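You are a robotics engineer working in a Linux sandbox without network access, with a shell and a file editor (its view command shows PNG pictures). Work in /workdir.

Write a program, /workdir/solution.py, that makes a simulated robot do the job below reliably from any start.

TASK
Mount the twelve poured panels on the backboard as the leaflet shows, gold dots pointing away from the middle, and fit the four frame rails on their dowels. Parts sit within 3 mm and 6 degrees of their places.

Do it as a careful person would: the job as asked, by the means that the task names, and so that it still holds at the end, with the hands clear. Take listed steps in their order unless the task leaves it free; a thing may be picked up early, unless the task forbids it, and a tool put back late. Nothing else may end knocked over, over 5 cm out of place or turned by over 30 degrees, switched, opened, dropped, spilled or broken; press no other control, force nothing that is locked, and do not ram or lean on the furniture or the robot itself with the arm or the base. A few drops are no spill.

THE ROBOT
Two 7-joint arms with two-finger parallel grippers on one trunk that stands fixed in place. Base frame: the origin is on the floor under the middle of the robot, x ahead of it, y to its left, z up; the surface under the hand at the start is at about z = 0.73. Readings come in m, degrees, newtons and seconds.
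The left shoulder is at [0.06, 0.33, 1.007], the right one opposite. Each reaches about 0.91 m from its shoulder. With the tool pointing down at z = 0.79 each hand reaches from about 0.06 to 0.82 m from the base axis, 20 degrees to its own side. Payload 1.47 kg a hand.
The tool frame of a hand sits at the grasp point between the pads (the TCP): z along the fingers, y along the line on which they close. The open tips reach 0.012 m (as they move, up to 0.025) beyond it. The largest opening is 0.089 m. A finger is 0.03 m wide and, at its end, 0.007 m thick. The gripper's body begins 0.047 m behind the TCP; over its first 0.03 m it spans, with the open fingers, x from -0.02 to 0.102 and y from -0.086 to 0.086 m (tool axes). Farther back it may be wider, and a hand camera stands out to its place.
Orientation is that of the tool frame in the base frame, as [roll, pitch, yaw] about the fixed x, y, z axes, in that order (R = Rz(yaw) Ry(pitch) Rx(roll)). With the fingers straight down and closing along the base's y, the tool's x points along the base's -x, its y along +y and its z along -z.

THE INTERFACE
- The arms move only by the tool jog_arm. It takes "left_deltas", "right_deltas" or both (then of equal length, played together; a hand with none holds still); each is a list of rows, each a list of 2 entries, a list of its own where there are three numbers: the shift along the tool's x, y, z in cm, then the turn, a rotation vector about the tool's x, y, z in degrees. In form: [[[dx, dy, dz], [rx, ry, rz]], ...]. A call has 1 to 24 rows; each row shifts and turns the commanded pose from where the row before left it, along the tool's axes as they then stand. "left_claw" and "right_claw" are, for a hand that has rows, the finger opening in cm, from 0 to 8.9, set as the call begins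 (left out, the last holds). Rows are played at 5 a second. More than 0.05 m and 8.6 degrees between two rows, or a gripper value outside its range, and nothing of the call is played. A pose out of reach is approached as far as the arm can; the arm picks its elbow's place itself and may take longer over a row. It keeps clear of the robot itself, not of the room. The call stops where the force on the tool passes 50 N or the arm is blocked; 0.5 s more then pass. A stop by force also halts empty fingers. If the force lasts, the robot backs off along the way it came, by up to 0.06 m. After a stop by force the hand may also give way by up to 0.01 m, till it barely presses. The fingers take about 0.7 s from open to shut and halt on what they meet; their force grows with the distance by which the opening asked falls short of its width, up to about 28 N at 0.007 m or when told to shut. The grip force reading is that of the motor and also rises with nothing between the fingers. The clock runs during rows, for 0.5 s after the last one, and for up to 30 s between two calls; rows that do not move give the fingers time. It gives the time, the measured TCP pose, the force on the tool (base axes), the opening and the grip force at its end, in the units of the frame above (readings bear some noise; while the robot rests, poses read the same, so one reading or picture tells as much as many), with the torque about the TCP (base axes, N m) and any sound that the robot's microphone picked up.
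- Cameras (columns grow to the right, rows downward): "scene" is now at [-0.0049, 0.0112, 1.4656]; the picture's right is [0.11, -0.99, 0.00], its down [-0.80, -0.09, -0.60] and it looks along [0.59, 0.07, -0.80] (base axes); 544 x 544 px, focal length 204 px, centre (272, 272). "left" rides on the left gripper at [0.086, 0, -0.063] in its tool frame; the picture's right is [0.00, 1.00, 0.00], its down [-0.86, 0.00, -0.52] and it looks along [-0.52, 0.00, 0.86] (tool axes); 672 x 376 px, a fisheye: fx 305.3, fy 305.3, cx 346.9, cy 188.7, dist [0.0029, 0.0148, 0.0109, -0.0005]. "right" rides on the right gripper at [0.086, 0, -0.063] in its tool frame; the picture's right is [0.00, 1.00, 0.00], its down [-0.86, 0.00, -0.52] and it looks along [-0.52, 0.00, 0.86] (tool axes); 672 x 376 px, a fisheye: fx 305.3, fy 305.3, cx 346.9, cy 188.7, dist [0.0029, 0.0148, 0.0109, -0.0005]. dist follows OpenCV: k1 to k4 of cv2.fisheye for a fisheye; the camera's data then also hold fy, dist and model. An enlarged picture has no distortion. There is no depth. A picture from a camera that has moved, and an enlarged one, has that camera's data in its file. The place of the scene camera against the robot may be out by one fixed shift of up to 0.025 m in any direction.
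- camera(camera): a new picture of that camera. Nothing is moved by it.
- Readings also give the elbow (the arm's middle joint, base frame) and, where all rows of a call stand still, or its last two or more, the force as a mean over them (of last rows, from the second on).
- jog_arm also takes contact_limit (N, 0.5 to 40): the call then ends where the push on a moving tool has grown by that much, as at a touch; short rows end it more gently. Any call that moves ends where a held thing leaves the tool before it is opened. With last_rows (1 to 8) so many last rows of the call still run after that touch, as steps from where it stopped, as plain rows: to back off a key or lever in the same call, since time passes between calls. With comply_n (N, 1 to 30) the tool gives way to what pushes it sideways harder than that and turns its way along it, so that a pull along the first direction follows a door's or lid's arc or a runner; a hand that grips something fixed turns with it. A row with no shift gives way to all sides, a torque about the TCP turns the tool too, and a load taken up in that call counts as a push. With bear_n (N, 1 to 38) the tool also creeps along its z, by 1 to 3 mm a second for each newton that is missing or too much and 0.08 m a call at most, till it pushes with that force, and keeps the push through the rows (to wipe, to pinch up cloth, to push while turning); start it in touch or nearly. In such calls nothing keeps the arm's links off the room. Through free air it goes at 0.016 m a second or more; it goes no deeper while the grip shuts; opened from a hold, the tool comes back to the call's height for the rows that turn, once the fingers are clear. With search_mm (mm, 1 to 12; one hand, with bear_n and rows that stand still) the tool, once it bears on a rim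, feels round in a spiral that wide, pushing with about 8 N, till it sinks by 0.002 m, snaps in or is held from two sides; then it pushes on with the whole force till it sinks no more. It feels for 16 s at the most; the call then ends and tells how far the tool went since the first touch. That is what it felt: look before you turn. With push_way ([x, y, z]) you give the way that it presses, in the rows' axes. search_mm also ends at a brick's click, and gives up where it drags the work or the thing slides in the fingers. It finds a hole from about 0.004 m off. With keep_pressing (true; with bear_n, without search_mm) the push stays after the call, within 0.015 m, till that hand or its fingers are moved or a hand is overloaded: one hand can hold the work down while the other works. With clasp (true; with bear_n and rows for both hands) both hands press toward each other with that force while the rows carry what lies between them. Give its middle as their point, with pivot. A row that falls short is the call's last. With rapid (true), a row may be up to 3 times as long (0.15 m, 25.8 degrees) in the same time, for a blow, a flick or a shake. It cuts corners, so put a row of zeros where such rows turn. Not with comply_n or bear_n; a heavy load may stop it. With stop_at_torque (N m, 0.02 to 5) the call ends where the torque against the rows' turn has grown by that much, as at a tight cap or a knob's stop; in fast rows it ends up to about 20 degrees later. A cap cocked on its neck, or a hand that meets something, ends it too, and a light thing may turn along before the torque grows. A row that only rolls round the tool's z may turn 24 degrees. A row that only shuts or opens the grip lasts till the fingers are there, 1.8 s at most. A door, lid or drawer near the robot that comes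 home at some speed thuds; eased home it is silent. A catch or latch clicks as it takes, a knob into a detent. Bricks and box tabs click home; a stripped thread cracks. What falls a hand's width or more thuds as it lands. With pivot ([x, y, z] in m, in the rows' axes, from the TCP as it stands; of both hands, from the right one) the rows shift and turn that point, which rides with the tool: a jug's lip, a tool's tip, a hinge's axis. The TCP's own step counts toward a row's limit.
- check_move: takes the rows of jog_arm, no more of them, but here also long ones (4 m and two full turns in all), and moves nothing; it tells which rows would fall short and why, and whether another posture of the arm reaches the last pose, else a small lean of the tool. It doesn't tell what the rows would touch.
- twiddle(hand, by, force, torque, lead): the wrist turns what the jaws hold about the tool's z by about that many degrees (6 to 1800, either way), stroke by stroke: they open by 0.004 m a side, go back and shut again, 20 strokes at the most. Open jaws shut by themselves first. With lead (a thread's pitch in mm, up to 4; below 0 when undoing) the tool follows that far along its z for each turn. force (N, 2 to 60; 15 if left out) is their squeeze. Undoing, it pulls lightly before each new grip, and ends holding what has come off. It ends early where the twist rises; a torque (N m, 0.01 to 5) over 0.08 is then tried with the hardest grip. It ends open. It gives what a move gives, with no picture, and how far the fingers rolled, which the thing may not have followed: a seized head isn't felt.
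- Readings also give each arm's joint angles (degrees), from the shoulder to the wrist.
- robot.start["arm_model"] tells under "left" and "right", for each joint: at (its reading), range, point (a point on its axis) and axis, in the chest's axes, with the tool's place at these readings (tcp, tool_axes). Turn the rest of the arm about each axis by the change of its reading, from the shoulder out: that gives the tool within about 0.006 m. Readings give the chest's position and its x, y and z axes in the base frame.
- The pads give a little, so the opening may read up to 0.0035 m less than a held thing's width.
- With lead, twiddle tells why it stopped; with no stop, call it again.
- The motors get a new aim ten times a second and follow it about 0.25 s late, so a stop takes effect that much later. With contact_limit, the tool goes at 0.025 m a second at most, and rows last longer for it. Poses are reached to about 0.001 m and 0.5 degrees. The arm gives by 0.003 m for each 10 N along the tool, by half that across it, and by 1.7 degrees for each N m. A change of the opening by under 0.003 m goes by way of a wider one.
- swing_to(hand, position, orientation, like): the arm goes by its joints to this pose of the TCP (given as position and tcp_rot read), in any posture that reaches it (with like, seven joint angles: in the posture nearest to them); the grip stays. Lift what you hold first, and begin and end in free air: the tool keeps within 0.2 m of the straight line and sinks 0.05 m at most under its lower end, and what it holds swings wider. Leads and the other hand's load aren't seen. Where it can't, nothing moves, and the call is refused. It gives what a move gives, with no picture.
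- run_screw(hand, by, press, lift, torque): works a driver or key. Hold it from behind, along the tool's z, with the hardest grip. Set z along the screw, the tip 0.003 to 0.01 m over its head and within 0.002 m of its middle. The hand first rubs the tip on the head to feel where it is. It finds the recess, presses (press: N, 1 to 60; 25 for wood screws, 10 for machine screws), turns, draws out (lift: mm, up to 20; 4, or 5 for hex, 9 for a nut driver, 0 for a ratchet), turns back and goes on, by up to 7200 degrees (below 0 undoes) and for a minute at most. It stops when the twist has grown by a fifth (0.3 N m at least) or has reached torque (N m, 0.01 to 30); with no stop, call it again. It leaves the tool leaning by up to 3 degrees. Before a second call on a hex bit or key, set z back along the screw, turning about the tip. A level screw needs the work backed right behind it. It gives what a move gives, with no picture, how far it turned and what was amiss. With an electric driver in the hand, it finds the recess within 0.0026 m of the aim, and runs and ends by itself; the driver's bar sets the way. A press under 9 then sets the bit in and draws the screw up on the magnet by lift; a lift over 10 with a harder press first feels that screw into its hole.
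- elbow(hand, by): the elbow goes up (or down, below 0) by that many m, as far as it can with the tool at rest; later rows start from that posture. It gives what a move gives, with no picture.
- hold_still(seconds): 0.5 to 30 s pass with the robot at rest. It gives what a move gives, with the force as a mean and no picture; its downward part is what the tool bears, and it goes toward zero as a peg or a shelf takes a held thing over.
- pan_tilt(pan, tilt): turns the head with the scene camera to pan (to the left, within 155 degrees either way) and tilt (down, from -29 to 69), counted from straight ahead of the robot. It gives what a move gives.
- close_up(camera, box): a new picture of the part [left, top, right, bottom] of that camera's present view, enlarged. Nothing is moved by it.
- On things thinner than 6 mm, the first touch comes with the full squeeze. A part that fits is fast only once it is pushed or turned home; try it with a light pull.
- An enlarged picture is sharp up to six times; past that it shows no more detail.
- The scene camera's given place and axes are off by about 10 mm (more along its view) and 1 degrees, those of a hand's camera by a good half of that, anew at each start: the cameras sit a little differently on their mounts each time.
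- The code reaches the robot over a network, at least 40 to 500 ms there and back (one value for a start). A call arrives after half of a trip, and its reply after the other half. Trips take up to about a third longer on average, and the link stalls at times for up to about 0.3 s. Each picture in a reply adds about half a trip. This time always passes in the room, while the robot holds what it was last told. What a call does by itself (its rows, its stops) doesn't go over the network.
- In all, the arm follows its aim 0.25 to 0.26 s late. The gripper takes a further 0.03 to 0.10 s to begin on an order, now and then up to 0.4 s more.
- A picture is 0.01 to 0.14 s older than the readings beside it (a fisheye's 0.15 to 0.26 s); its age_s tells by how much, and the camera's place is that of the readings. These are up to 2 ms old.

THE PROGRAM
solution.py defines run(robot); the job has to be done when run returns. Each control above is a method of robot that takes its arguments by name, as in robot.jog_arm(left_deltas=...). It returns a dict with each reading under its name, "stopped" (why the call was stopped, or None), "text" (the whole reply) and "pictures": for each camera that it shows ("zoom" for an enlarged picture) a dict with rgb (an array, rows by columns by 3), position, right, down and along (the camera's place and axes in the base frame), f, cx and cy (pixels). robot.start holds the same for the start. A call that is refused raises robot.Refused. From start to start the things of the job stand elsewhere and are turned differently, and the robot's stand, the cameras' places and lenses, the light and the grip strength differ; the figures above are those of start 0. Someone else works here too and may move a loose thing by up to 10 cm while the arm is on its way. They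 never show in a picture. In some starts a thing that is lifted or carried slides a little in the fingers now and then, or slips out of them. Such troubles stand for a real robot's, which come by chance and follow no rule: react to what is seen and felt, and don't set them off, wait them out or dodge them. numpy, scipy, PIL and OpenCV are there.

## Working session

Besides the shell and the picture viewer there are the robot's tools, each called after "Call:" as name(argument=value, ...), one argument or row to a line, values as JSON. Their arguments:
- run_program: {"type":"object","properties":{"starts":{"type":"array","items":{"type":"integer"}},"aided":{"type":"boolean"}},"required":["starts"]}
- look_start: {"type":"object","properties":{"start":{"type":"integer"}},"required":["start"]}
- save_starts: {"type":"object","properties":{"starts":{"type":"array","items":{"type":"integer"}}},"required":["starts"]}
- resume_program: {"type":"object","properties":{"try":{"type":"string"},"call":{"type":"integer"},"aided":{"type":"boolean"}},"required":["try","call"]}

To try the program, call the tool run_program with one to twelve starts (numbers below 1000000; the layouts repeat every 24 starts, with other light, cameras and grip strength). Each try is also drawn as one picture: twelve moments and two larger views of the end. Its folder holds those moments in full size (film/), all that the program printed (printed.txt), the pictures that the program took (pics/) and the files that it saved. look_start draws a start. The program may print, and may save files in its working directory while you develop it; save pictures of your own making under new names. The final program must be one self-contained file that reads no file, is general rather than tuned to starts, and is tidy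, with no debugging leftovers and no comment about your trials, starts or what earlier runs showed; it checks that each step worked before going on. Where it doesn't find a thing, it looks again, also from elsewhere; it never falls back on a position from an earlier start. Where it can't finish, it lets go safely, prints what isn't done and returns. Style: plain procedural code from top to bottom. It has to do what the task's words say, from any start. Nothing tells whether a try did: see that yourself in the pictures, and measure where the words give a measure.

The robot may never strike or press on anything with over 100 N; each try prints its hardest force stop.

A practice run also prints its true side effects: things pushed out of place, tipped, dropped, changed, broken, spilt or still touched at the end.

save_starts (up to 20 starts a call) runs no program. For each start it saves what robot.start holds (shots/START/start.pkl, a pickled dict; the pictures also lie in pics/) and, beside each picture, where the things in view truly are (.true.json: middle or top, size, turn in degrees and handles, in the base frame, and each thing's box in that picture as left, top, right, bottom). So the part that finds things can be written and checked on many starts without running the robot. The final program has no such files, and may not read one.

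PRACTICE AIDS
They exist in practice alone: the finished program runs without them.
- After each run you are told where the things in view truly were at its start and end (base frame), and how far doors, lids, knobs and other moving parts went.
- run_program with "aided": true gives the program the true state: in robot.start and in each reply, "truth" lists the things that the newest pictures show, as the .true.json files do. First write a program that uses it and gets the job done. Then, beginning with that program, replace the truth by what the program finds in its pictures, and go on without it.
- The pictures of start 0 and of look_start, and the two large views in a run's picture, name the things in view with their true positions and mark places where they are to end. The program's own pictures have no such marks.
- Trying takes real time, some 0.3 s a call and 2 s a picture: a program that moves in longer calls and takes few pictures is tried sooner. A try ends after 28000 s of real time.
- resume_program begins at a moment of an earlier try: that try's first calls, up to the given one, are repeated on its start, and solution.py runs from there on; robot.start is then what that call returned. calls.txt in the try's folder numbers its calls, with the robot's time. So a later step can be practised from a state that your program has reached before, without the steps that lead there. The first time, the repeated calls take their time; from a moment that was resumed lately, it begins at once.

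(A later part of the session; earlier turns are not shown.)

```bash
cd /workdir; cat src/p3b_see.py src/p3c_rails.py src/p3d_survey.py
```

```text
# ---------------------------------------------------------------- the leaflet

def find_sketch(picture):
    """The pose of the leaflet's picture from above, with x up the sheet; or None."""
    local = plane_points(np.eye(4), FRAME[0] - 0.02, FRAME[1] - 0.02, 0.003)
    pattern = (np.abs(local[:, :, None] - CELLS).max(-1).min(-1) < PANEL[0]).astype(np.float32)
    outline = rim(FRAME, 0)[:, 0] * SKETCH_SCALE
    lens = np.array([[picture["f"], 0, picture["cx"] - 0.5], [0, picture["f"], picture["cy"] - 0.5], [0, 0, 1]])
    blue, best = picture["rgb"][..., 2], (0.55, None)
    for share in (0.45, 0.6, 0.75):
        dark = (blue < share * np.percentile(blue, 90)).astype(np.uint8)
        for contour in cv2.findContours(dark, cv2.RETR_LIST, cv2.CHAIN_APPROX_NONE)[0]:
            quad = cv2.approxPolyDP(contour, 0.02 * len(contour), True)[:, 0].astype(float)
            if len(quad) != 4 or cv2.contourArea(contour) < 3000:
                continue
            quad = quad[np.argsort(np.arctan2(*(quad - quad.mean(0)).T[::-1]))]
            for first in range(4):
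                pixels = np.roll(quad, first, 0)
                _, spin, place = cv2.solvePnP(outline, pixels, lens, None, flags=cv2.SOLVEPNP_IPPE)
                pose = picture["pose"] @ twist(np.r_[place.ravel(), spin.ravel()])
                misfit = np.abs(project(picture, apply(pose, outline)) - pixels).max() / len(contour)
                if pose[2, 0] > 0.4 and misfit < 0.005:
                    seen = np.nan_to_num(colours_at(picture, apply(pose, local * SKETCH_SCALE)).max(-1))
                    best = max(best, (correlation(seen, pattern), pose), key=lambda match: match[0])
    return best[1]


def correlation(a, b):
    a, b = a - a.mean(), b - b.mean()
    return float((a * b).sum() / (norm(a) * norm(b) + 1e-9))


def learn_panels(picture, sketch):
    """Cuts the twelve panels' faces out of the leaflet's picture from above."""
    edges = np.vstack([rim(FRAME, 0)] + [rim(PANEL * (1, 1, 0), 0) + cell for cell in CELLS]) * SKETCH_SCALE
    pieces, _ = cut_up(edges, 0.01)
    for reach in (0.0015, 0.0008):
        sketch = fit_pose([(picture, pieces.mean(1), find_edges(picture, apply(sketch, pieces), reach))],
                          sketch, LOOSE, sketch)
    for k, cell in enumerate(CELLS):
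        points = apply(sketch, plane_points(shift(*cell), PANEL[0], PANEL[1], FACE_STEP) * SKETCH_SCALE)
        state["parts"].append({"name": f"panel {k % 4 + 1} of row {k // 4 + 1}", "half": PANEL, "pose": None,
                               "face": colours_at(picture, points)})
    state["furniture"]["leaflet"] = sketch @ shift(*SHEET_MIDDLE), SHEET


def read_leaflet():
    """Finds the leaflet behind the board and learns from it which panel goes where, and which way round."""
    for side, distance in ((-0.08, 0.3), (-0.16, 0.33), (0.05, 0.33), (-0.05, 0.42), (0.18, 0.35)):
        area = state["board"] @ shift(0.19, side, 0.03) @ turn("y", -60)
        for hand in nearer_first(area[:3, 3]):
            picture = look(hand, apply(area, corners(np.array([0.075, 0.5 * distance, 0.02]))), distance,
                           lambda poses: 4 * (poses[:, 0, 3] - area[0, 3] + 0.2))
            sketch = find_sketch(picture) if picture else None
            if sketch is not None:
                learn_panels(snap(hand, apply(sketch, corners(FRAME * SKETCH_SCALE * 1.1))), sketch)
                return
    raise Trouble("the leaflet's picture from above isn't to be seen")


# ---------------------------------------------------------------- panels

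def face_pattern(colours, blur):
    """A face's colours without their slow changes, such as glare and shade."""
    sharp = cv2.GaussianBlur(colours, (0, 0), blur / FACE_STEP)
    pattern = (sharp - cv2.GaussianBlur(colours, (0, 0), max(0.009, 4 * blur) / FACE_STEP))[1:-1, 1:-1]
    return pattern / (norm(pattern) + 1e-6)


def face_at(picture, pose):
    points = plane_points(pose @ shift(z=PANEL[2]), PANEL[0], PANEL[1], FACE_STEP)
    return np.nan_to_num(colours_at(picture, points, FACE_STEP / 2))


def face_score(picture, part, pose):
    """How like a panel's face the picture is at a pose, up to 1."""
    seen = face_at(picture, pose)[1:-1, 1:-1]
    face = part["face"][1:-1, 1:-1]
    return min(float((face_pattern(seen, 0.001) * face_pattern(face, 0.001)).sum()), correlation(seen, face))


def is_best_match(picture, part, pose):
    """Whether no other panel, and no other way round, suits the picture better."""
    return face_score(picture, part, pose) >= max(face_score(picture, other, pose @ turn("z", spin))
                                                  for other in state["parts"][:12] for spin in (0, 90, 180, 270)) - 1e-3


def fit_panel_edges(picture, part, pose, spread, start):
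    pieces, sources = cut_up(rim(PAINT, PANEL[2]), 0.006)
    for reach in (0.0025, 0.0015, 0.001):
        found = find_edges(picture, apply(start, pieces), reach)
        start = fit_pose([(picture, pieces.mean(1), found)], pose, spread, start)
    held = found[2] * (np.abs(edge_errors(picture, apply(start, pieces.mean(1)), found)) < 0.4)
    sides = np.bincount(sources, held) / np.bincount(sources)
    return start, face_score(picture, part, start), (sides.mean() + sides.min()) / 2


def fit_panel(picture, part, pose, spread=LOOSE):
    """A panel's pose from a rough one, by its face and its edges; and how well each of these agrees."""
    six, starts = np.zeros(6), [pose]
    for blur in (0.003, 0.0012):
        wanted = face_pattern(part["face"], blur)
        six = solve(lambda scaled: 10 * (face_pattern(face_at(picture, pose @ twist(scaled * spread)), blur) - wanted).ravel(),
                    six, robust=False)
        starts.append(pose @ twist(six * spread))
    return max((fit_panel_edges(picture, part, pose, spread, start) for start in starts), key=lambda fit: fit[1] + 2 * fit[2])


def fit_lying_panel(picture, part, rough):
    """Like fit_panel; the panel is taken to lie flat on the ground unless the picture speaks against that."""
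    free = fit_panel(picture, part, rough)
    face = along_sight(picture["pose"][:3, 3], free[0] @ shift(z=PANEL[2]), ground_under(free[0][:3, 3]) + 2 * PANEL[2])
    level = lying(PANEL, face, 0)
    flat = fit_panel_edges(picture, part, level, LOOSE * (1, 1, 0.05, 0.02, 0.02, 1), level)
    doubt = 0.2 + 100 * max(0.0, level[2, 3] - free[0][2, 3] - 0.003)
    return flat if flat[1] + 2 * flat[2] > free[1] + 2 * free[2] - doubt else free


def seen_panel(picture, part, rough, likeness=0.3):
    """A panel's pose if the picture shows it near a rough one; else None."""
    pose, face, edges = fit_lying_panel(picture, part, rough)
    sure = face > likeness and edges > 0.4 and face + edges > 1.2
    return pose if sure and is_best_match(picture, part, pose) else None


def spot_panels(picture, area, half, parts):
    """For each of these panels, the rough poses (score, pose) that it may have in an area of a picture."""
    step, spins = 0.0025, range(0, 360, 15)
    disc = plane_points(np.eye(4), 0.0235, 0.0235, step)
    inside = norm(disc, axis=-1) < 0.0235
    points = plane_points(area @ shift(z=PANEL[2]), *half + PANEL[0], step)
    seen = np.nan_to_num(colours_at(picture, points, 0.0018))
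    patches = np.lib.stride_tricks.sliding_window_view(seen, inside.shape, (0, 1))[..., inside]
    faces = np.array([sample(cv2.GaussianBlur(part["face"], (0, 0), 0.0018 / FACE_STEP),
                             (PANEL[0] - apply(turn("z", -spin), disc[inside])[:, 1::-1]) / FACE_STEP).T
                      for part in parts for spin in spins])
    scores = 0
    for axes in (-1, (-2, -1)):
        a, b = ((values - values.mean(axes, keepdims=True)).reshape(-1, faces[0].size) for values in (patches, faces))
        scores = scores + (b / norm(b, axis=1)[:, None]) @ a.T / (2 * norm(a, axis=1) + 50)
    spots = []
    for table in scores.reshape(len(parts), len(spins), *patches.shape[:2]):
        best = table.max(0).astype(np.float32)
        rows, columns = np.nonzero((best == cv2.dilate(best, np.ones((11, 11)))) & (best > 0.4))
        middles = points[rows + len(disc) // 2, columns + len(disc) // 2] - (0, 0, PANEL[2])
        spots.append([(score, moved_to(area @ turn("z", spins[k]), middle))
                      for score, k, middle in zip(best[rows, columns], table.argmax(0)[rows, columns], middles)])
    return spots

# ---------------------------------------------------------------- rails

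def woodiness(colours):
    """About 1 for the rails' wood, 0.2 for the table's, and below 0 for greys and for most paints."""
    red, green, blue = np.moveaxis(colours + 2, -1, 0)
    return (0.85 - blue / red) / 0.3 - 5 * np.maximum(0, np.abs(2 * green - red - blue) / red - 0.25)


def box_edges(half, eye):
    """The edges of a box's faces that are seen from eye, each with its face to the right, and which are creases."""
    edges, creases = [], []
    for normal, out in itertools.permutations(np.vstack([np.eye(3), -np.eye(3)]), 2):
        if normal @ out == 0 and normal @ eye > abs(normal @ half):
            middle, way = (normal + out) * half, np.cross(out, normal) * half
            edges.append((middle - way, middle + way))
            creases.append(out @ eye > abs(out @ half))
    return np.array(edges), np.array(creases)


def rail_edges(picture, half, pose, reach):
    """A sighting (picture, points, edges found) of a rail near a pose, and which points are on its ends."""
    edges, creases = box_edges(half, apply(inv(pose), picture["pose"][:3, 3]))
    pieces, sources = cut_up(edges, 0.012)
    crease = creases[sources][:, None]

    def weigh(right, left):
        inside, outside = woodiness(right), woodiness(left)
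        outline = np.maximum(np.minimum(inside, 1) - outside, (np.minimum(inside, outside) - 0.4) * (reach < 0.002))
        rating = np.where(crease, (np.minimum(inside, outside) + 0.1) * (reach < 0.005), outline)
        return np.clip(rating / 0.3, 0, 1) * (inside > -0.1)

    found = find_edges(picture, apply(pose, pieces), reach, weigh)
    shown = ~np.isnan(colours_at(picture, apply(pose, pieces))).any((1, 2))
    return (picture, pieces.mean(1)[shown], [values[shown] for values in found])


def fit_rail(pictures, half, pose, spread=LOOSE, reach=0.012):
    """A rail's pose in pictures, from a rough one; how much of its length and of its better end is borne out."""
    rough = pose
    while reach > 0.001:
        sightings = [rail_edges(picture, half, pose, reach) for picture in pictures]
        pose = fit_pose(sightings, rough, spread, start=pose, tolerance=max(0.25, 150 * reach))
        reach /= 1.7
    points = np.vstack([points for _, points, _ in sightings])
    held = np.concatenate([found[2] * np.clip(2 - np.abs(edge_errors(picture, apply(pose, points), found)) / 0.5, 0, 1)
                           for picture, points, found in sightings])
    shares = [held[chosen].sum() / (chosen.sum() + 1) for chosen in
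              (np.abs(points[:, 0]) < half[0] - 1e-6, points[:, 0] >= half[0] - 1e-6, -points[:, 0] >= half[0] - 1e-6)]
    return pose, shares[0], max(shares[1:])


def let_down(half, pose, side, things):
    """The pose in which a rail comes to rest, rolled onto a side, on the ground and these things below a pose."""
    level, along = lying(half, pose, 0), np.linspace(0.001, half[0], 30)
    ahead, behind = (ground_under(apply(level, np.outer(sign * along, (1, 0, 0))), things) for sign in (1, -1))
    slopes = (ahead[:, None] - behind) / (along[:, None] + along)
    middles = behind + slopes * along
    pitch = -np.degrees(np.arctan(slopes.flat[middles.argmax()]))
    return shift(z=middles.max() - ground_under(pose[:3, 3])) @ lying(half, pose, side) @ turn("x", -side) @ turn("y", pitch) @ turn("x", side)


def fit_lying_rail(pictures, half, rough, things):
    """Like fit_rail for a rail that lies about: on a narrow side or a broad one, on the ground or on these things."""
    eye = np.mean([picture["pose"][:3, 3] for picture in pictures], 0)
    fits = []
    for side in (0, 90):
        low, high = (let_down(half, along_sight(eye, rough, let_down(half, rough, side, under)[2, 3]), side, under)
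                     for under in ([], things))
        for guess, slack in itertools.product((low,) if np.allclose(low, high) else (low, high), (1, 10)):
            spread = np.array([(0.01, 0.01, 0.0005 * slack), (0.005 * slack, 0.01 * slack, 0.05)]) @ np.abs(turn("x", side)[:3, :3])
            fit = fit_rail(pictures, half, guess, spread.ravel())
            fits.append((fit[1] + 0.3 * fit[2] - 0.2 * (slack > 1) - 0.05 * (guess is high), fit))
    return max(fits, key=lambda entry: entry[0])[1]


def hole_darkness(pictures, half, pose):
    """How much darker than the wood beside them the places of a rail's holes show, if it has this pose."""
    picture = min(pictures, key=lambda picture: apply(inv(pose), picture["pose"][:3, 3])[2])
    darkness = []
    for sign in (1, -1):
        hole = pose @ shift(sign * (half[0] - HOLE_INSET[half is LONG_RAIL]), 0, -half[2])
        along = colours_at(picture, plane_points(hole, 0.012, 0.001, 0.001), 0.0007).mean((1, 2))
        darkness.append(1 - along[8:-8].min() / min(along[:4].mean(), along[-4:].mean()))
    return np.nan_to_num(darkness).mean()


def spot_rails(pictures, half, hidden):
    """Rough poses of rails of one length in the pictures, the likeliest first; boxes in hidden are left out."""
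    step, area = 0.002, state["board"] @ shift(-0.02, 0, 0.002)
    points = plane_points(area, 0.32, 0.62, step)
    wood, slant = np.zeros(points.shape[:2], np.float32), np.full(points.shape[:2], np.inf)
    for picture in pictures:
        seen, sight = woodiness(colours_at(picture, points, step / 2)), points - picture["pose"][:3, 3]
        here = norm(sight[..., :2], axis=-1) / -sight[..., 2]
        better = (here < slant) & ~np.isnan(seen)
        wood[better], slant[better] = np.clip(seen[better], 0, 1), here[better]
    for pose, size in hidden:
        wood[(np.abs(apply(inv(pose), points)) < size + (0.002, 0.002, 0.02)).all(-1)] = 0
    spots, reach = [], int(half[0] / step)
    for yaw in range(0, 180, 2):
        turned = plane_points(area @ turn("z", yaw), 0.7, 0.7, step)
        flat = np.nan_to_num(sample(wood, (apply(inv(area), points[0, 0]) - apply(inv(area), turned))[..., 1::-1] / step))
        quarter, whole, end = (cv2.blur(flat, size) for size in ((7, reach // 2), (3, 2 * reach), (7, 3)))
        score = (np.min([np.roll(quarter, k * reach // 4, 0) for k in (-3, -1, 1, 3)], 0)
                 - np.minimum(np.roll(whole, 12, 1), np.roll(whole, -12, 1))
                 + 0.15 * sum(np.roll(end, sign * (reach - 3), 0) - np.roll(end, sign * (reach + 4), 0) for sign in (1, -1)))
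        for row, column in zip(*np.nonzero((score == cv2.dilate(score, np.ones((31, 15)))) & (score > 0.2))):
            spots.append((score[row, column], moved_to(area @ turn("z", yaw), turned[row, column])))
    poses = []
    for _, pose in sorted(spots, key=lambda spot: -spot[0]):
        if all(gap(pose[None, :3, 3], [(other, half * 0.8)]) > 0.008 for other in poses):
            poses.append(pose)
    return poses[:5]


# ---------------------------------------------------------------- finding the parts

def overlaps(pose, half, boxes):
    """Whether a box would share room with any of these."""
    return gap(apply(pose, box_points(-half, half, 0.01) * (0.9, 0.7, 0)), boxes) < -0.003


def is_free_for_panel(pose):
    return not overlaps(pose, PANEL, [box for box in part_boxes() if box[1] is PANEL])


def find_panels(views, panels):
    """Gives these panels their poses where the views (picture, area, half size) show them."""
    spots = [(score, part, picture, rough) for picture, area, half in views
             for part, found in zip(panels, spot_panels(picture, area, half, panels)) for score, rough in found]
    tries = {part["name"]: 0 for part in panels}
    for _, part, picture, rough in sorted(spots, key=lambda spot: -spot[0]):
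        if part["pose"] is None and tries[part["name"]] < 12 and is_free_for_panel(rough):
            tries[part["name"]] += 1
            pose = seen_panel(picture, part, rough, 0.45)
            if pose is not None and is_free_for_panel(pose):
                part["pose"] = pose


def find_rails(pictures, rails):
    """Gives these rails, all of one length, the poses of such rails in the pictures as aren't known yet."""
    half = rails[0]["half"]
    hidden = [(pose, size + 0.003) for pose, size in part_boxes() if size is not PANEL]
    fits = []
    for rough in spot_rails(pictures, half, hidden + [state["furniture"]["leaflet"]]):
        outline = apply(rough, box_points(-half, half, 0.03))
        showing = [picture for picture in pictures if np.isfinite(colours_at(picture, outline)).mean() > 0.25]
        if showing:
            fits.append(fit_lying_rail(showing, half, rough, state["pegs"] + part_boxes()))
    for pose, sides, end in sorted(fits, key=lambda fit: -fit[1] - fit[2]):
        missing = [rail for rail in rails if rail["pose"] is None]
        taken = part_boxes() + [(state["furniture"]["board"][0], BOARD + (0.004, 0.004, 0.004))]
        if missing and sides > 0.45 and sides + end > 1.05 and not overlaps(pose, half, taken):
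            missing[0]["pose"] = pose


def survey(middles, half, distance):
    """Looks over areas of the table for all the parts whose places aren't known."""
    views = []
    for middle in middles:
        area = moved_to(state["board"], np.r_[middle[:2], state["board"][2, 3] - 0.002])
        for hand in nearer_first(middle):
            picture = look(hand, apply(area, corners(np.r_[half, 0])), distance)
            if picture:
                views.append((picture, area, half))
                break
    for size in (PANEL, LONG_RAIL, SHORT_RAIL):
        missing = [part for part in state["parts"] if part["half"] is size and part["pose"] is None]
        if missing and views and size is PANEL:
            find_panels(views, missing)
        elif missing and views:
            find_rails([picture for picture, _, _ in views], missing)


def survey_table(offset):
    """Looks over the whole table; with an offset, from other places."""
    tiles = ((-0.14, 0.42), (0.08, 0.42), (0.08, 0.16), (-0.14, 0.16), (-0.14, -0.16), (0.08, -0.16), (0.08, -0.42), (-0.14, -0.42))
    survey(apply(state["board"], [(x - offset, y + offset, 0) for x, y in tiles]), np.array([0.13, 0.17]), 0.4 - offset)


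def lose(part, near=None):
    part["pose"], part["lost at"] = None, None if near is None else np.array(near)


def search(part):
    """Looks for a part where it was last, then from beside that, then all over the table."""
    if part.get("lost at") is not None:
        reach = np.full(2, 0.11 + part["half"][0] / 2)
        survey([part["lost at"]], reach, 2.6 * reach[0])
        if part["pose"] is None:
            survey(part["lost at"] + corners(np.array([0.06, 0.08, 0]))[[0, 2, 6, 4]], reach, 2.6 * reach[0])
    for offset in (0.0, 0.05, -0.02):
        if part["pose"] is None:
            survey_table(offset)


def measure_rail(part):
    """Looks at a lying rail from both sides."""
    rough, half = part["pose"], part["half"]
    pictures = []
    for hand, side in itertools.product(nearer_first(rough[:3, 3]), (1, -1)):
        across = side * np.cross((0, 0, 1), rough[:3, 0])

        def aslant(poses):
            sight = (poses @ state["mount"][hand])[:, :3, 3] - rough[:3, 3]
            return 8 * (sight @ across / norm(sight, axis=1) - 0.5) ** 2

        picture = len(pictures) < 2 and look(hand, apply(rough, corners(half + 0.015)), 0.22, aslant)
        pictures += [picture] if picture else []
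    if not pictures:
        raise Trouble("no camera can be brought to see it")
    pose, sides, end = max(fit_lying_rail(pictures, half, rough, state["pegs"] + part_boxes(but=part)),
                           fit_rail(pictures, half, rough, LOOSE / 10, 0.006), key=lambda fit: fit[1] + 0.3 * fit[2])
    if sides < 0.45 or end < 0.3:
        lose(part, rough[:3, 3])
        raise Trouble("it isn't where it was")
    pose = fit_rail(pictures, half, pose, LOOSE / 10, 0.002)[0]
    upright, upturned = sorted((pose, pose @ turn("x", 180)), key=tilt_of)
    least = HOLE_DARKNESS if tilt_of(upright) < 45 else hole_darkness(pictures, half, upright)
    part["pose"] = upturned if hole_darkness(pictures, half, upturned) > least else upright
```

```bash
cd /workdir; cat src/p4_plan.py src/p5_hand.py
```

```text
# ---------------------------------------------------------------- planning grips

def is_panel(part):
    return part["half"] is PANEL


def side_of(pose):
    """By how many degrees a part is rolled about its x, to the nearest side; 0 if it lies as it is mounted."""
    return 90 * int(round(np.arctan2(pose[2, 1], pose[2, 2]) / (np.pi / 2))) % 360


def grip_width(part, held):
    """A part's width between the pads, at this pose in the tool's frame."""
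    return 2 * part["half"][np.abs(held[1, :3]).argmax()]


def end_in_view(hand, part, held):
    """Whether a hand's camera sees an end of the rail that it holds."""
    end = apply(held, [(np.sign(held[0, 0]) * part["half"][0], 0, 0)])
    return in_plain_view(hand, np.eye(4)[None], end)[0]


def top_grip(half, offset, depth, lean=0):
    """The tool's pose in a box's frame as it grips this deep from the top; the camera stands toward -x."""
    dip = FINGER_HALF_WIDTH * np.sin(np.radians(lean))
    return shift(offset - dip, 0, half[2] - depth + abs(dip)) @ DOWN @ turn("y", lean) @ shift(z=-tip_reach(2 * half[1]))


def grip_choices(part, side):
    """Ways to hold a part that lies on a side: their costs, the tool poses in the part's frame, and these rolled."""
    key = "grips", part["half"][0], side
    if key not in state:
        half = np.abs(turn("x", side)[:3, :3]) @ part["half"]
        leans = (0, 10, -10, 20, -20, 30, 40, 50)
        if is_panel(part):
            spins, offsets, depths = (0, 90, 180, 270), (0, -0.007, 0.007), (0.013, 0.010, 0.007)
        else:
            spins, depths = (0, 180), (0.020, 0.015, 0.010) if side % 180 == 0 else (0.014, 0.009, 0.005)
            offsets = np.r_[np.arange(0, half[0] - 0.02, 0.025), -np.arange(0.025, half[0] - 0.02, 0.025)]
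            offsets = offsets[offsets < -0.02] if side else offsets
        costs, grips, rolled = [], [], []
        for spin, lean, offset, depth in itertools.product(spins, leans, offsets, depths):
            grip = top_grip(half, offset, depth, lean)
            blind = not is_panel(part) and not all(end_in_view(hand, part, inv(grip)) for hand in HANDS)
            costs.append((lean / 25) ** 2 + abs(lean) / 40 + (depths[0] - depth) * 150
                         + 4 * (offset / half[0]) ** 2 + 2 * blind)
            way = turn("x", -side) @ turn("z", spin)
            grips.append(way @ grip)
            rolled.append([way @ turn("x", roll) @ grip for roll in ROLLS])
        state[key] = np.array(costs), np.array(grips), np.array(rolled)
    return state[key]


def reach_cost(hand, poses):
    spare = spare_reach(hand, poses)
    return np.where(spare > 0.001, 40 * np.maximum(0, 0.025 - spare), np.inf)


def move_costs(part, part_pose, goals):
    """The tool poses for taking a part, by grip and roll, and the cost by hand, grip, roll and goal.

    A roll is a slant between the pads and the part's sides, which the closing fingers square up.
    """
    costs, grips, rolled = grip_choices(part, side_of(part_pose))
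    takes = part_pose @ rolled
    puts = np.array([goal for _, goal in goals]) @ grips[:, None]
    fixed = (costs[:, None, None] + ((ROLLS / 10) ** 2 + np.abs(ROLLS) / 10)[:, None]
             + np.array([cost for cost, _ in goals]))
    total = np.array([fixed + reach_cost(hand, takes)[:, :, None] + reach_cost(hand, puts)[:, None] for hand in HANDS])
    for hand, take in state["tried"]:
        total[HANDS.index(hand), norm((takes - take) * (0.1, 0.1, 0.1, 1), axis=(2, 3)) < 0.02] += RETRY_COST
    return takes, total


def above(pose, part_pose, part):
    """The tool pose from which a part is let down to part_pose, or to which it is lifted from there."""
    lowest = apply(part_pose, corners(part["half"]))[:, 2].min()
    return shift(z=max(0.02, state["board"][2, 3] + 0.042 - lowest)) @ pose


def hover_pose(pose):
    return pose @ shift(z=-HOVER)


def reaches(hand, pose, spare):
    return spare_reach(hand, pose) > spare and posture(hand, pose) is not None


def try_take(hand, part, part_pose, pose):
    """(extra cost, opening) if the hand can come in, grip and lift at this tool pose; else None."""
    boxes, held = obstacles(hand, but=part), inv(pose) @ part_pose
    width = 2 * np.abs(apply(held, corners(part["half"]))[:, 1]).max()
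    best = None
    for play in (0.007, 0.005, 0.003):
        opening = min(OPEN, width + 2 * play)
        free = min(room_for_hand(pose, opening, boxes), room_for_hand(pose, grip_width(part, held), boxes))
        if free > 0.0012 and gap(apply(pose, BODY_POINTS), [(part_pose, part["half"])]) > 0.008:
            free = min([free] + [room_for_hand(pose @ shift(z=-back), opening, boxes) for back in (0.015, 0.03, HOVER)])
            cost = (0.007 - play) * 150 + max(0, 0.0025 - free) * 600
            if free > 0.0012 and (best is None or cost < best[0]):
                best = cost, opening
            if free > 0.0025:
                break
    stops = (pose, hover_pose(pose), above(pose, part_pose, part))
    return best if best and all(reaches(hand, stop, 0.0) for stop in stops) else None


def can_set_down(hand, part, goal, held, margin):
    """Whether the hand can bring a part to a goal, let go and draw back, with this much clearance."""
    pose, boxes = goal @ inv(held), obstacles(hand, but=part)
    stops = (pose, above(pose, goal, part), hover_pose(pose), pose @ shift(z=-0.015), pose @ shift(z=-0.03))
    return (all(room_for_hand(stop, grip_width(part, held) + RELEASE, boxes) > margin for stop in stops)
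            and all(reaches(hand, stop, margin - 0.0015) for stop in stops[:3]))


def plan_move(part, part_pose, goals, known, limit=np.inf):
    """The cheapest way to bring a part to one of the goals (cost, pose) in one grip; or None.

    known keeps, from call to call, what has been worked out about taking and setting down.
    """
    takes, costs = move_costs(part, part_pose, goals)
    grips = grip_choices(part, side_of(part_pose))[1]
    best, routes_tried = None, set()
    for index in np.argsort(costs, axis=None):
        h, g, r, k = np.unravel_index(index, costs.shape)
        hand, take, goal, cost = HANDS[h], takes[g, r], goals[k][1], costs[h, g, r, k]
        taking, putting = (h, take.tobytes()), (h, g, goal.tobytes())
        kind = h, k, tuple(np.round(grips[g][:3, 0], 1))
        if cost >= limit or len(routes_tried) > 10:
            break
        if not (known.get(taking, True) and known.get(putting, True)) or kind in routes_tried:
            continue
        held = inv(grips[g])
        if putting not in known:
            known[putting] = can_set_down(hand, part, goal, held, 0.0015)
        if taking not in known and known[putting]:
            known[taking] = try_take(hand, part, part_pose, take)
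        if not known[putting] or not known[taking] or cost + known[taking][0] >= limit:
            continue
        if route(hand, above(take, part_pose, part), above(goal @ grips[g], goal, part),
                 grip_width(part, held), (part, held)):
            best = {"cost": cost + known[taking][0], "hand": hand, "held": held, "take": take,
                    "goal": goal, "opening": known[taking][1], "then": "rest"}
            limit = best["cost"] - 0.2
        else:
            routes_tried.add(kind)
    return best


def seats(part, place):
    """The goals (cost, pose) for mounting a part; a rail may go on either way round, and a little aslant."""
    if is_panel(part):
        return [(0.0, place)]
    mouth = shift(z=-part["half"][2])
    return [(abs(slant) * 0.8, place @ mouth @ turn("x", slant) @ inv(mouth) @ turn("z", spin))
            for spin in (0, 180) for slant in (0, 4, -4, 8, -8, 12, -12, 16, -16)]


def resting_places(part, side):
    """Free places where a part can lie on a side for a moment, as (cost, pose)."""
    mat, mat_half = state["furniture"]["mat"]
    boxes = part_boxes(but=part) + [state["furniture"]["board"]]
    outline = box_points(-part["half"], part["half"], 0.015)
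    places = []
    for spin in (0, 90):
        way = turn("z", spin) @ turn("x", side)
        extent = np.abs(apply(way, corners(part["half"]))).max(0)
        span = mat_half - extent - 0.004
        for x, y in itertools.product(np.linspace(-span[0], span[0], 12), np.linspace(-span[1], span[1], 29)):
            pose = mat @ shift(x, y, mat_half[2] + extent[2]) @ way
            apart_enough = all(norm((pose - other)[:2, 3]) > 0.05 or apart(pose, other)[1] > 45 for _, other in places)
            if apart_enough and gap(apply(pose, outline), boxes) > 0.014:
                places += [(0.0, pose), (0.0, pose @ inv(way) @ turn("z", 180) @ way)]
    if is_panel(part) and side == 0:
        for cell in CELLS:
            pose = state["board"] @ shift(*cell) @ shift(z=PANEL[2])
            if gap(apply(pose, outline), part_boxes(but=part)) > 0.01:
                places += [(2.0, pose @ turn("z", spin)) for spin in (0, 90, 180, 270)]
    return places


def meeting_point():
    """Where the hands meet, in the air before the middle of the board."""
    return shift(state["board"][0, 3] - 0.1, 0, state["board"][2, 3] + 0.11)


def plan_part(part, goals):
    """The next move toward the goals: straight there, by way of a resting place, or to be turned over; or None."""
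    side, known = side_of(part["pose"]), {}
    if side:
        in_the_air = [(0, meeting_point() @ turn("z", spin) @ turn("x", side)) for spin in (0, 180)]
        plan = plan_move(part, part["pose"], in_the_air, known)
        return plan and dict(plan, then="turn over")
    if overlaps(goals[0][1], part["half"] + 0.003, part_boxes(but=part)):
        return None
    best = plan_move(part, part["pose"], goals, known)
    limit = best["cost"] - REGRIP_COST if best else np.inf
    best = best and dict(best, then="mount")
    if limit <= move_costs(part, part["pose"], [(0, part["pose"])])[1].min():
        return best
    rests = [(move_costs(part, part["pose"], [(cost, rest)])[1].min() + move_costs(part, rest, goals)[1].min()
              + 3 * apart(rest, goals[0][1])[0], cost, rest) for cost, rest in resting_places(part, 0)]
    for tried, (bound, cost, rest) in enumerate(sorted(rests, key=lambda entry: entry[0])):
        if bound >= limit or tried > (10 if best else 40):
            break
        first = plan_move(part, part["pose"], [(cost, rest)], known, limit)
        second = first and plan_move(part, rest, goals, known, limit - first["cost"])
        if second:
            best, limit = first, first["cost"] + second["cost"] - 0.5
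    return best


# ---------------------------------------------------------------- handling the parts

def feel_to(hand, goal, step=0.004, limit=5):
    """Moves gently to a pose; returns whether something stopped the tool."""
    for _ in range(4):
        if jog(hand, goal, step, contact_limit=limit):
            return True
        distance, angle = apart(tool(hand), goal)
        if distance < 0.0005 and angle < 0.3:
            break
    return False


def glide(hand, goal):
    """Goes a short way through free air."""
    angles = posture(hand, goal, reading(hand, "joint angles"))
    if angles is None:
        raise Trouble(f"the {hand} hand doesn't reach there")
    swing(hand, goal, angles)


def back_off(hand):
    """Draws a hand back along its fingers, as far as it hovers."""
    stopped = jog(hand, hover_pose(tool(hand)), 0.01)
    if stopped:
        raise Trouble(f"the {hand} hand was stopped: {stopped}")


def see_again(part, hand):
    """Measures a part from where a hand hovers over it; it counts as lost if it isn't there."""
    last, half = part["pose"], part["half"]
    if is_panel(part):
        pose = seen_panel(snap(hand, apply(last, corners(half + 0.025))), part, last)
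    else:
        picture = snap(hand, apply(tool(hand), corners(np.array([0.08, 0.06, 0.02])) + (0, 0, HOVER)))
        pose, sides, _ = fit_rail([picture], half, last, LOOSE / 20, 0.005)
        if sides < 0.35 or apart(pose, last)[0] > 0.005 or apart(pose, last)[1] > 3:
            pose = None
    if pose is None:
        lose(part, last[:3, 3])
        raise Trouble("it isn't where it was")
    part["pose"] = pose


def still_holds(hand):
    return abs(reading(hand, "width") - grip_width(*state[hand]["load"])) < 0.004


def check_load(hand, least=0.55):
    """Measures how far a part has slid and turned between the pads; returns its pose in the tool's frame."""
    part, held = state[hand]["load"]
    if not still_holds(hand):
        raise Trouble("it has slipped out")
    half, across = part["half"], np.abs(held[1, :3]).round()
    spread = np.r_[0.005 - 0.0048 * across, 0.002 + 0.1 * across]
    picture = snap(hand, apply(tool(hand), [(0.1, 0, 0), (-0.04, 0, 0), (0.02, 0.05, 0), (0.02, -0.05, 0)]))
    pads, fits = shift(z=tip_reach(grip_width(part, held)) - 0.006), []
    for sunk, tipped in ((0, 0), (0.003, 0), (0.009, 0), (0.003, 12), (0.003, -12)):
        guess = shift(z=-sunk) @ tool(hand) @ pads @ turn("y", tipped) @ inv(pads) @ held
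        if is_panel(part):
            pose, face, edges = fit_panel(picture, part, guess, spread)
            fits.append(((face + edges) / 1.6 * (face > 0.25), pose))
        else:
            pose, sides, end = fit_rail([picture], half, guess, spread * (0.06, 1, 1, 1, 1, 1), 0.005 if sunk else 0.0019)
            fits.append(((sides + (end if end_in_view(hand, part, held) else sides)) / 1.6, pose))
        if fits[-1][0] > (0.85 if is_panel(part) else 0.72):
            break
    score, pose = max(fits, key=lambda fit: fit[0])
    if score < least:
        raise Trouble("it doesn't lie in the fingers as it should")
    state[hand]["load"] = part, inv(tool(hand)) @ pose
    return state[hand]["load"][1]


def close_on(hand, part, held):
    """Shuts the fingers on a part that is to lie at this pose in the tool's frame."""
    state[hand]["load"] = part, held
    set_fingers(hand, 0)
    if not still_holds(hand):
        raise Trouble("the fingers didn't close on it")


def note_obstacle(hand):
    """Keeps in mind that there is something under one of the fingertips."""
    opening = float(reading(hand, "width"))
    for side in (1, -1):
        state["felt"].append((tool(hand) @ shift(0, side * (opening / 2 + 0.0035), tip_reach(opening) + 0.005),
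                              np.array([FINGER_HALF_WIDTH, 0.0035, 0.005])))


def come_to(part, plan):
    """Hovers over a part and looks at it; returns the plan as it then stands, or None if a new one is needed."""
    hand, expected = plan["hand"], part["pose"]
    work_with(hand)
    travel(hand, hover_pose(plan["take"]))
    set_fingers(hand, max(plan["opening"], 0.06))
    see_again(part, hand)
    take = part["pose"] @ inv(expected) @ plan["take"]
    room = try_take(hand, part, part["pose"], take)
    return dict(plan, take=take, opening=room[1]) if room and apart(expected, part["pose"])[0] < 0.012 else None


def pick_up(part, plan):
    hand, take = plan["hand"], plan["take"]
    set_fingers(hand, plan["opening"])
    glide(hand, take @ shift(z=-0.035))
    if feel_to(hand, take) and apart(tool(hand), take)[0] > 0.003:
        note_obstacle(hand)
        back_off(hand)
        raise Blocked("a finger met something on the way down")
    lifted = above(tool(hand), part["pose"], part)
    part["taken from"] = part["pose"]
    lose(part, part["pose"][:3, 3])
    close_on(hand, part, plan["held"])
    if jog(hand, lifted, 0.008):
        raise Trouble("it didn't come up in the fingers")
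    check_load(hand, 0.55 if is_panel(part) else 0.68)
    state["felt"] = []


def short_of(hand, goal):
    """How far the held part's middle is above its goal."""
    return (tool(hand) @ state[hand]["load"][1] - goal)[2, 3]


def release(hand):
    """Opens the fingers a little and draws them back."""
    state[hand]["load"] = None
    set_fingers(hand, reading(hand, "width") + RELEASE)
    back_off(hand)
    set_fingers(hand, OPEN)


def let_go(hand):
    part, held = state[hand]["load"]
    part["pose"] = tool(hand) @ held
    release(hand)


def carry(hand, goal):
    """Brings the held part over a goal."""
    part, held = state[hand]["load"]
    if not can_set_down(hand, part, goal, held, -0.001):
        raise Trouble("it can't be set down as it is held")
    travel(hand, above(goal @ inv(held), goal, part))


def set_down(hand, goal):
    """Lays the held part down at a free place."""
    carry(hand, goal)
    feel_to(hand, shift(z=-0.004) @ goal @ inv(check_load(hand)), 0.003, 4)
    if short_of(hand, goal) > 0.006:
        jog(hand, shift(z=0.03) @ tool(hand), 0.008)
        raise Blocked("something is in the way where it was to lie")
    let_go(hand)


def put_away(hand):
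    """Lays a held part down on the mat, else where it was taken, else right where it is."""
    part, held = state[hand]["load"]
    here, side = tool(hand) @ held, side_of(DOWN @ held)
    places = sorted((place for _, place in resting_places(part, side)),
                    key=lambda place: apart(here, place)[0] + apart(here, place)[1] / 500)
    places += [lying(part["half"], part["taken from"] @ turn("z", spin), side) for spin in (0, 180)]
    for place in itertools.islice((place for place in places if can_set_down(hand, part, place, held, 0.002)), 4):
        try:
            set_down(hand, place)
            return
        except Trouble:
            if not still_holds(hand):
                raise
    here = tool(hand) @ held
    feel_to(hand, shift(z=ground_under(here[:3, 3]) - here[2, 3]) @ tool(hand), 0.003, 4)
    let_go(hand)


def press_down(hand, force, **options):
    """Bears straight down with this force."""
    call("jog_arm", **{f"{hand}_deltas": [[[0, 0, 0], [0, 0, 0]]] * 6}, bear_n=force,
         push_way=(-tool(hand)[2, :3]).tolist(), **options)


def seat(hand, goal, aside):
    """Sets the held part on its pegs, coming down a little aside of them."""
    part = state[hand]["load"][0]
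    over = shift(z=PEG_HEIGHT + 0.003) @ goal
    carry(hand, shift(*aside) @ goal)
    for attempt in range(3):
        met = feel_to(hand, shift(*aside) @ over @ inv(check_load(hand)))
        held = check_load(hand)
        if not met and not feel_to(hand, over @ inv(held), 0.002):
            feel_to(hand, shift(z=-0.003) @ goal @ inv(held), 0.0015, 6)
            press_down(hand, 12, comply_n=3)
            if short_of(hand, goal) > 0.003 and attempt:
                press_down(hand, 12, search_mm=5)
            if short_of(hand, goal) < 0.003:
                part["pose"] = lying(part["half"], goal @ shift(z=-part["half"][2]), 0)
                release(hand)
                return
        jog(hand, above(tool(hand), tool(hand) @ held, part), 0.008)
        glide(hand, above(shift(*aside) @ goal @ inv(check_load(hand)), goal, part))
    raise Trouble("it doesn't go on its pegs")


def meetings(giver, part, held):
    """Poses of a part in the air, between the hands, at which its top faces the hand that is to take it."""
    if side_of(DOWN @ held) % 180:
        ways = [turn("z", spin) @ turn("x", roll) for spin in (0, 180) for roll in (45, -45)]
    else:
        ways = [turn("y", pitch + 45 * is_panel(part)) @ turn("x", 90 * OUTWARD[giver]) for pitch in (0, 180)]
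    for x, z, way in itertools.product((0, -0.04, 0.04), (0, 0.04, 0.08), ways):
        if max(OUTWARD[giver] * way[1, 2], OUTWARD[giver] * (way @ inv(held))[1, 2]) < -0.3:
            yield meeting_point() @ shift(x, 0, z) @ way


def hand_over(giver):
    """Passes a part that was taken lying on a side to the other hand, which grips it from its top."""
    taker, (part, held) = other_hand(giver), state[giver]["load"]
    half = part["half"]
    if is_panel(part):
        grip = turn("z", 90 + 90 * round(np.degrees(np.arctan2(held[1, 0], held[1, 1])) / 90)) @ top_grip(half, 0, 0.013)
    else:
        grip = turn("z", 180 * (held[0, 0] < 0)) @ top_grip(half, -max(0.04, half[0] - 0.075), 0.018)
    boxes = list(state["furniture"].values()) + part_boxes()
    for meeting in meetings(giver, part, held):
        stops = (giver, meeting @ inv(held)), (taker, meeting @ grip), (taker, hover_pose(meeting @ grip))
        clear = all(room_for_hand(stop, OPEN, boxes) > 0.015 and posture(hand, stop) is not None for hand, stop in stops)
        legs = clear and route_from_here(*stops[0])
        if legs:
            break
    else:
        raise Trouble("the hands can't meet to turn it over")
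    follow(giver, legs)
    take = tool(giver) @ check_load(giver) @ grip
    travel(taker, hover_pose(take))
    set_fingers(taker, 2 * half[1] + 0.016)
    if feel_to(taker, take):
        back_off(taker)
        raise Trouble("the other hand met something as it came for it")
    close_on(taker, part, inv(grip))
    release(giver)
    park(giver)
    check_load(taker)
    return taker


def recover():
    """Leaves both hands empty and clear of the work."""
    for hand in sorted(HANDS, key=lambda hand: bool(state[hand]["load"] and still_holds(hand))):
        if state[hand]["load"] and still_holds(hand):
            work_with(hand)
            put_away(hand)
        elif state[hand]["load"]:
            lose(state[hand]["load"][0], tool(hand)[:3, 3])
            release(hand)
        elif tool(hand)[2, 3] < state["board"][2, 3] + 0.05:
            back_off(hand)
```

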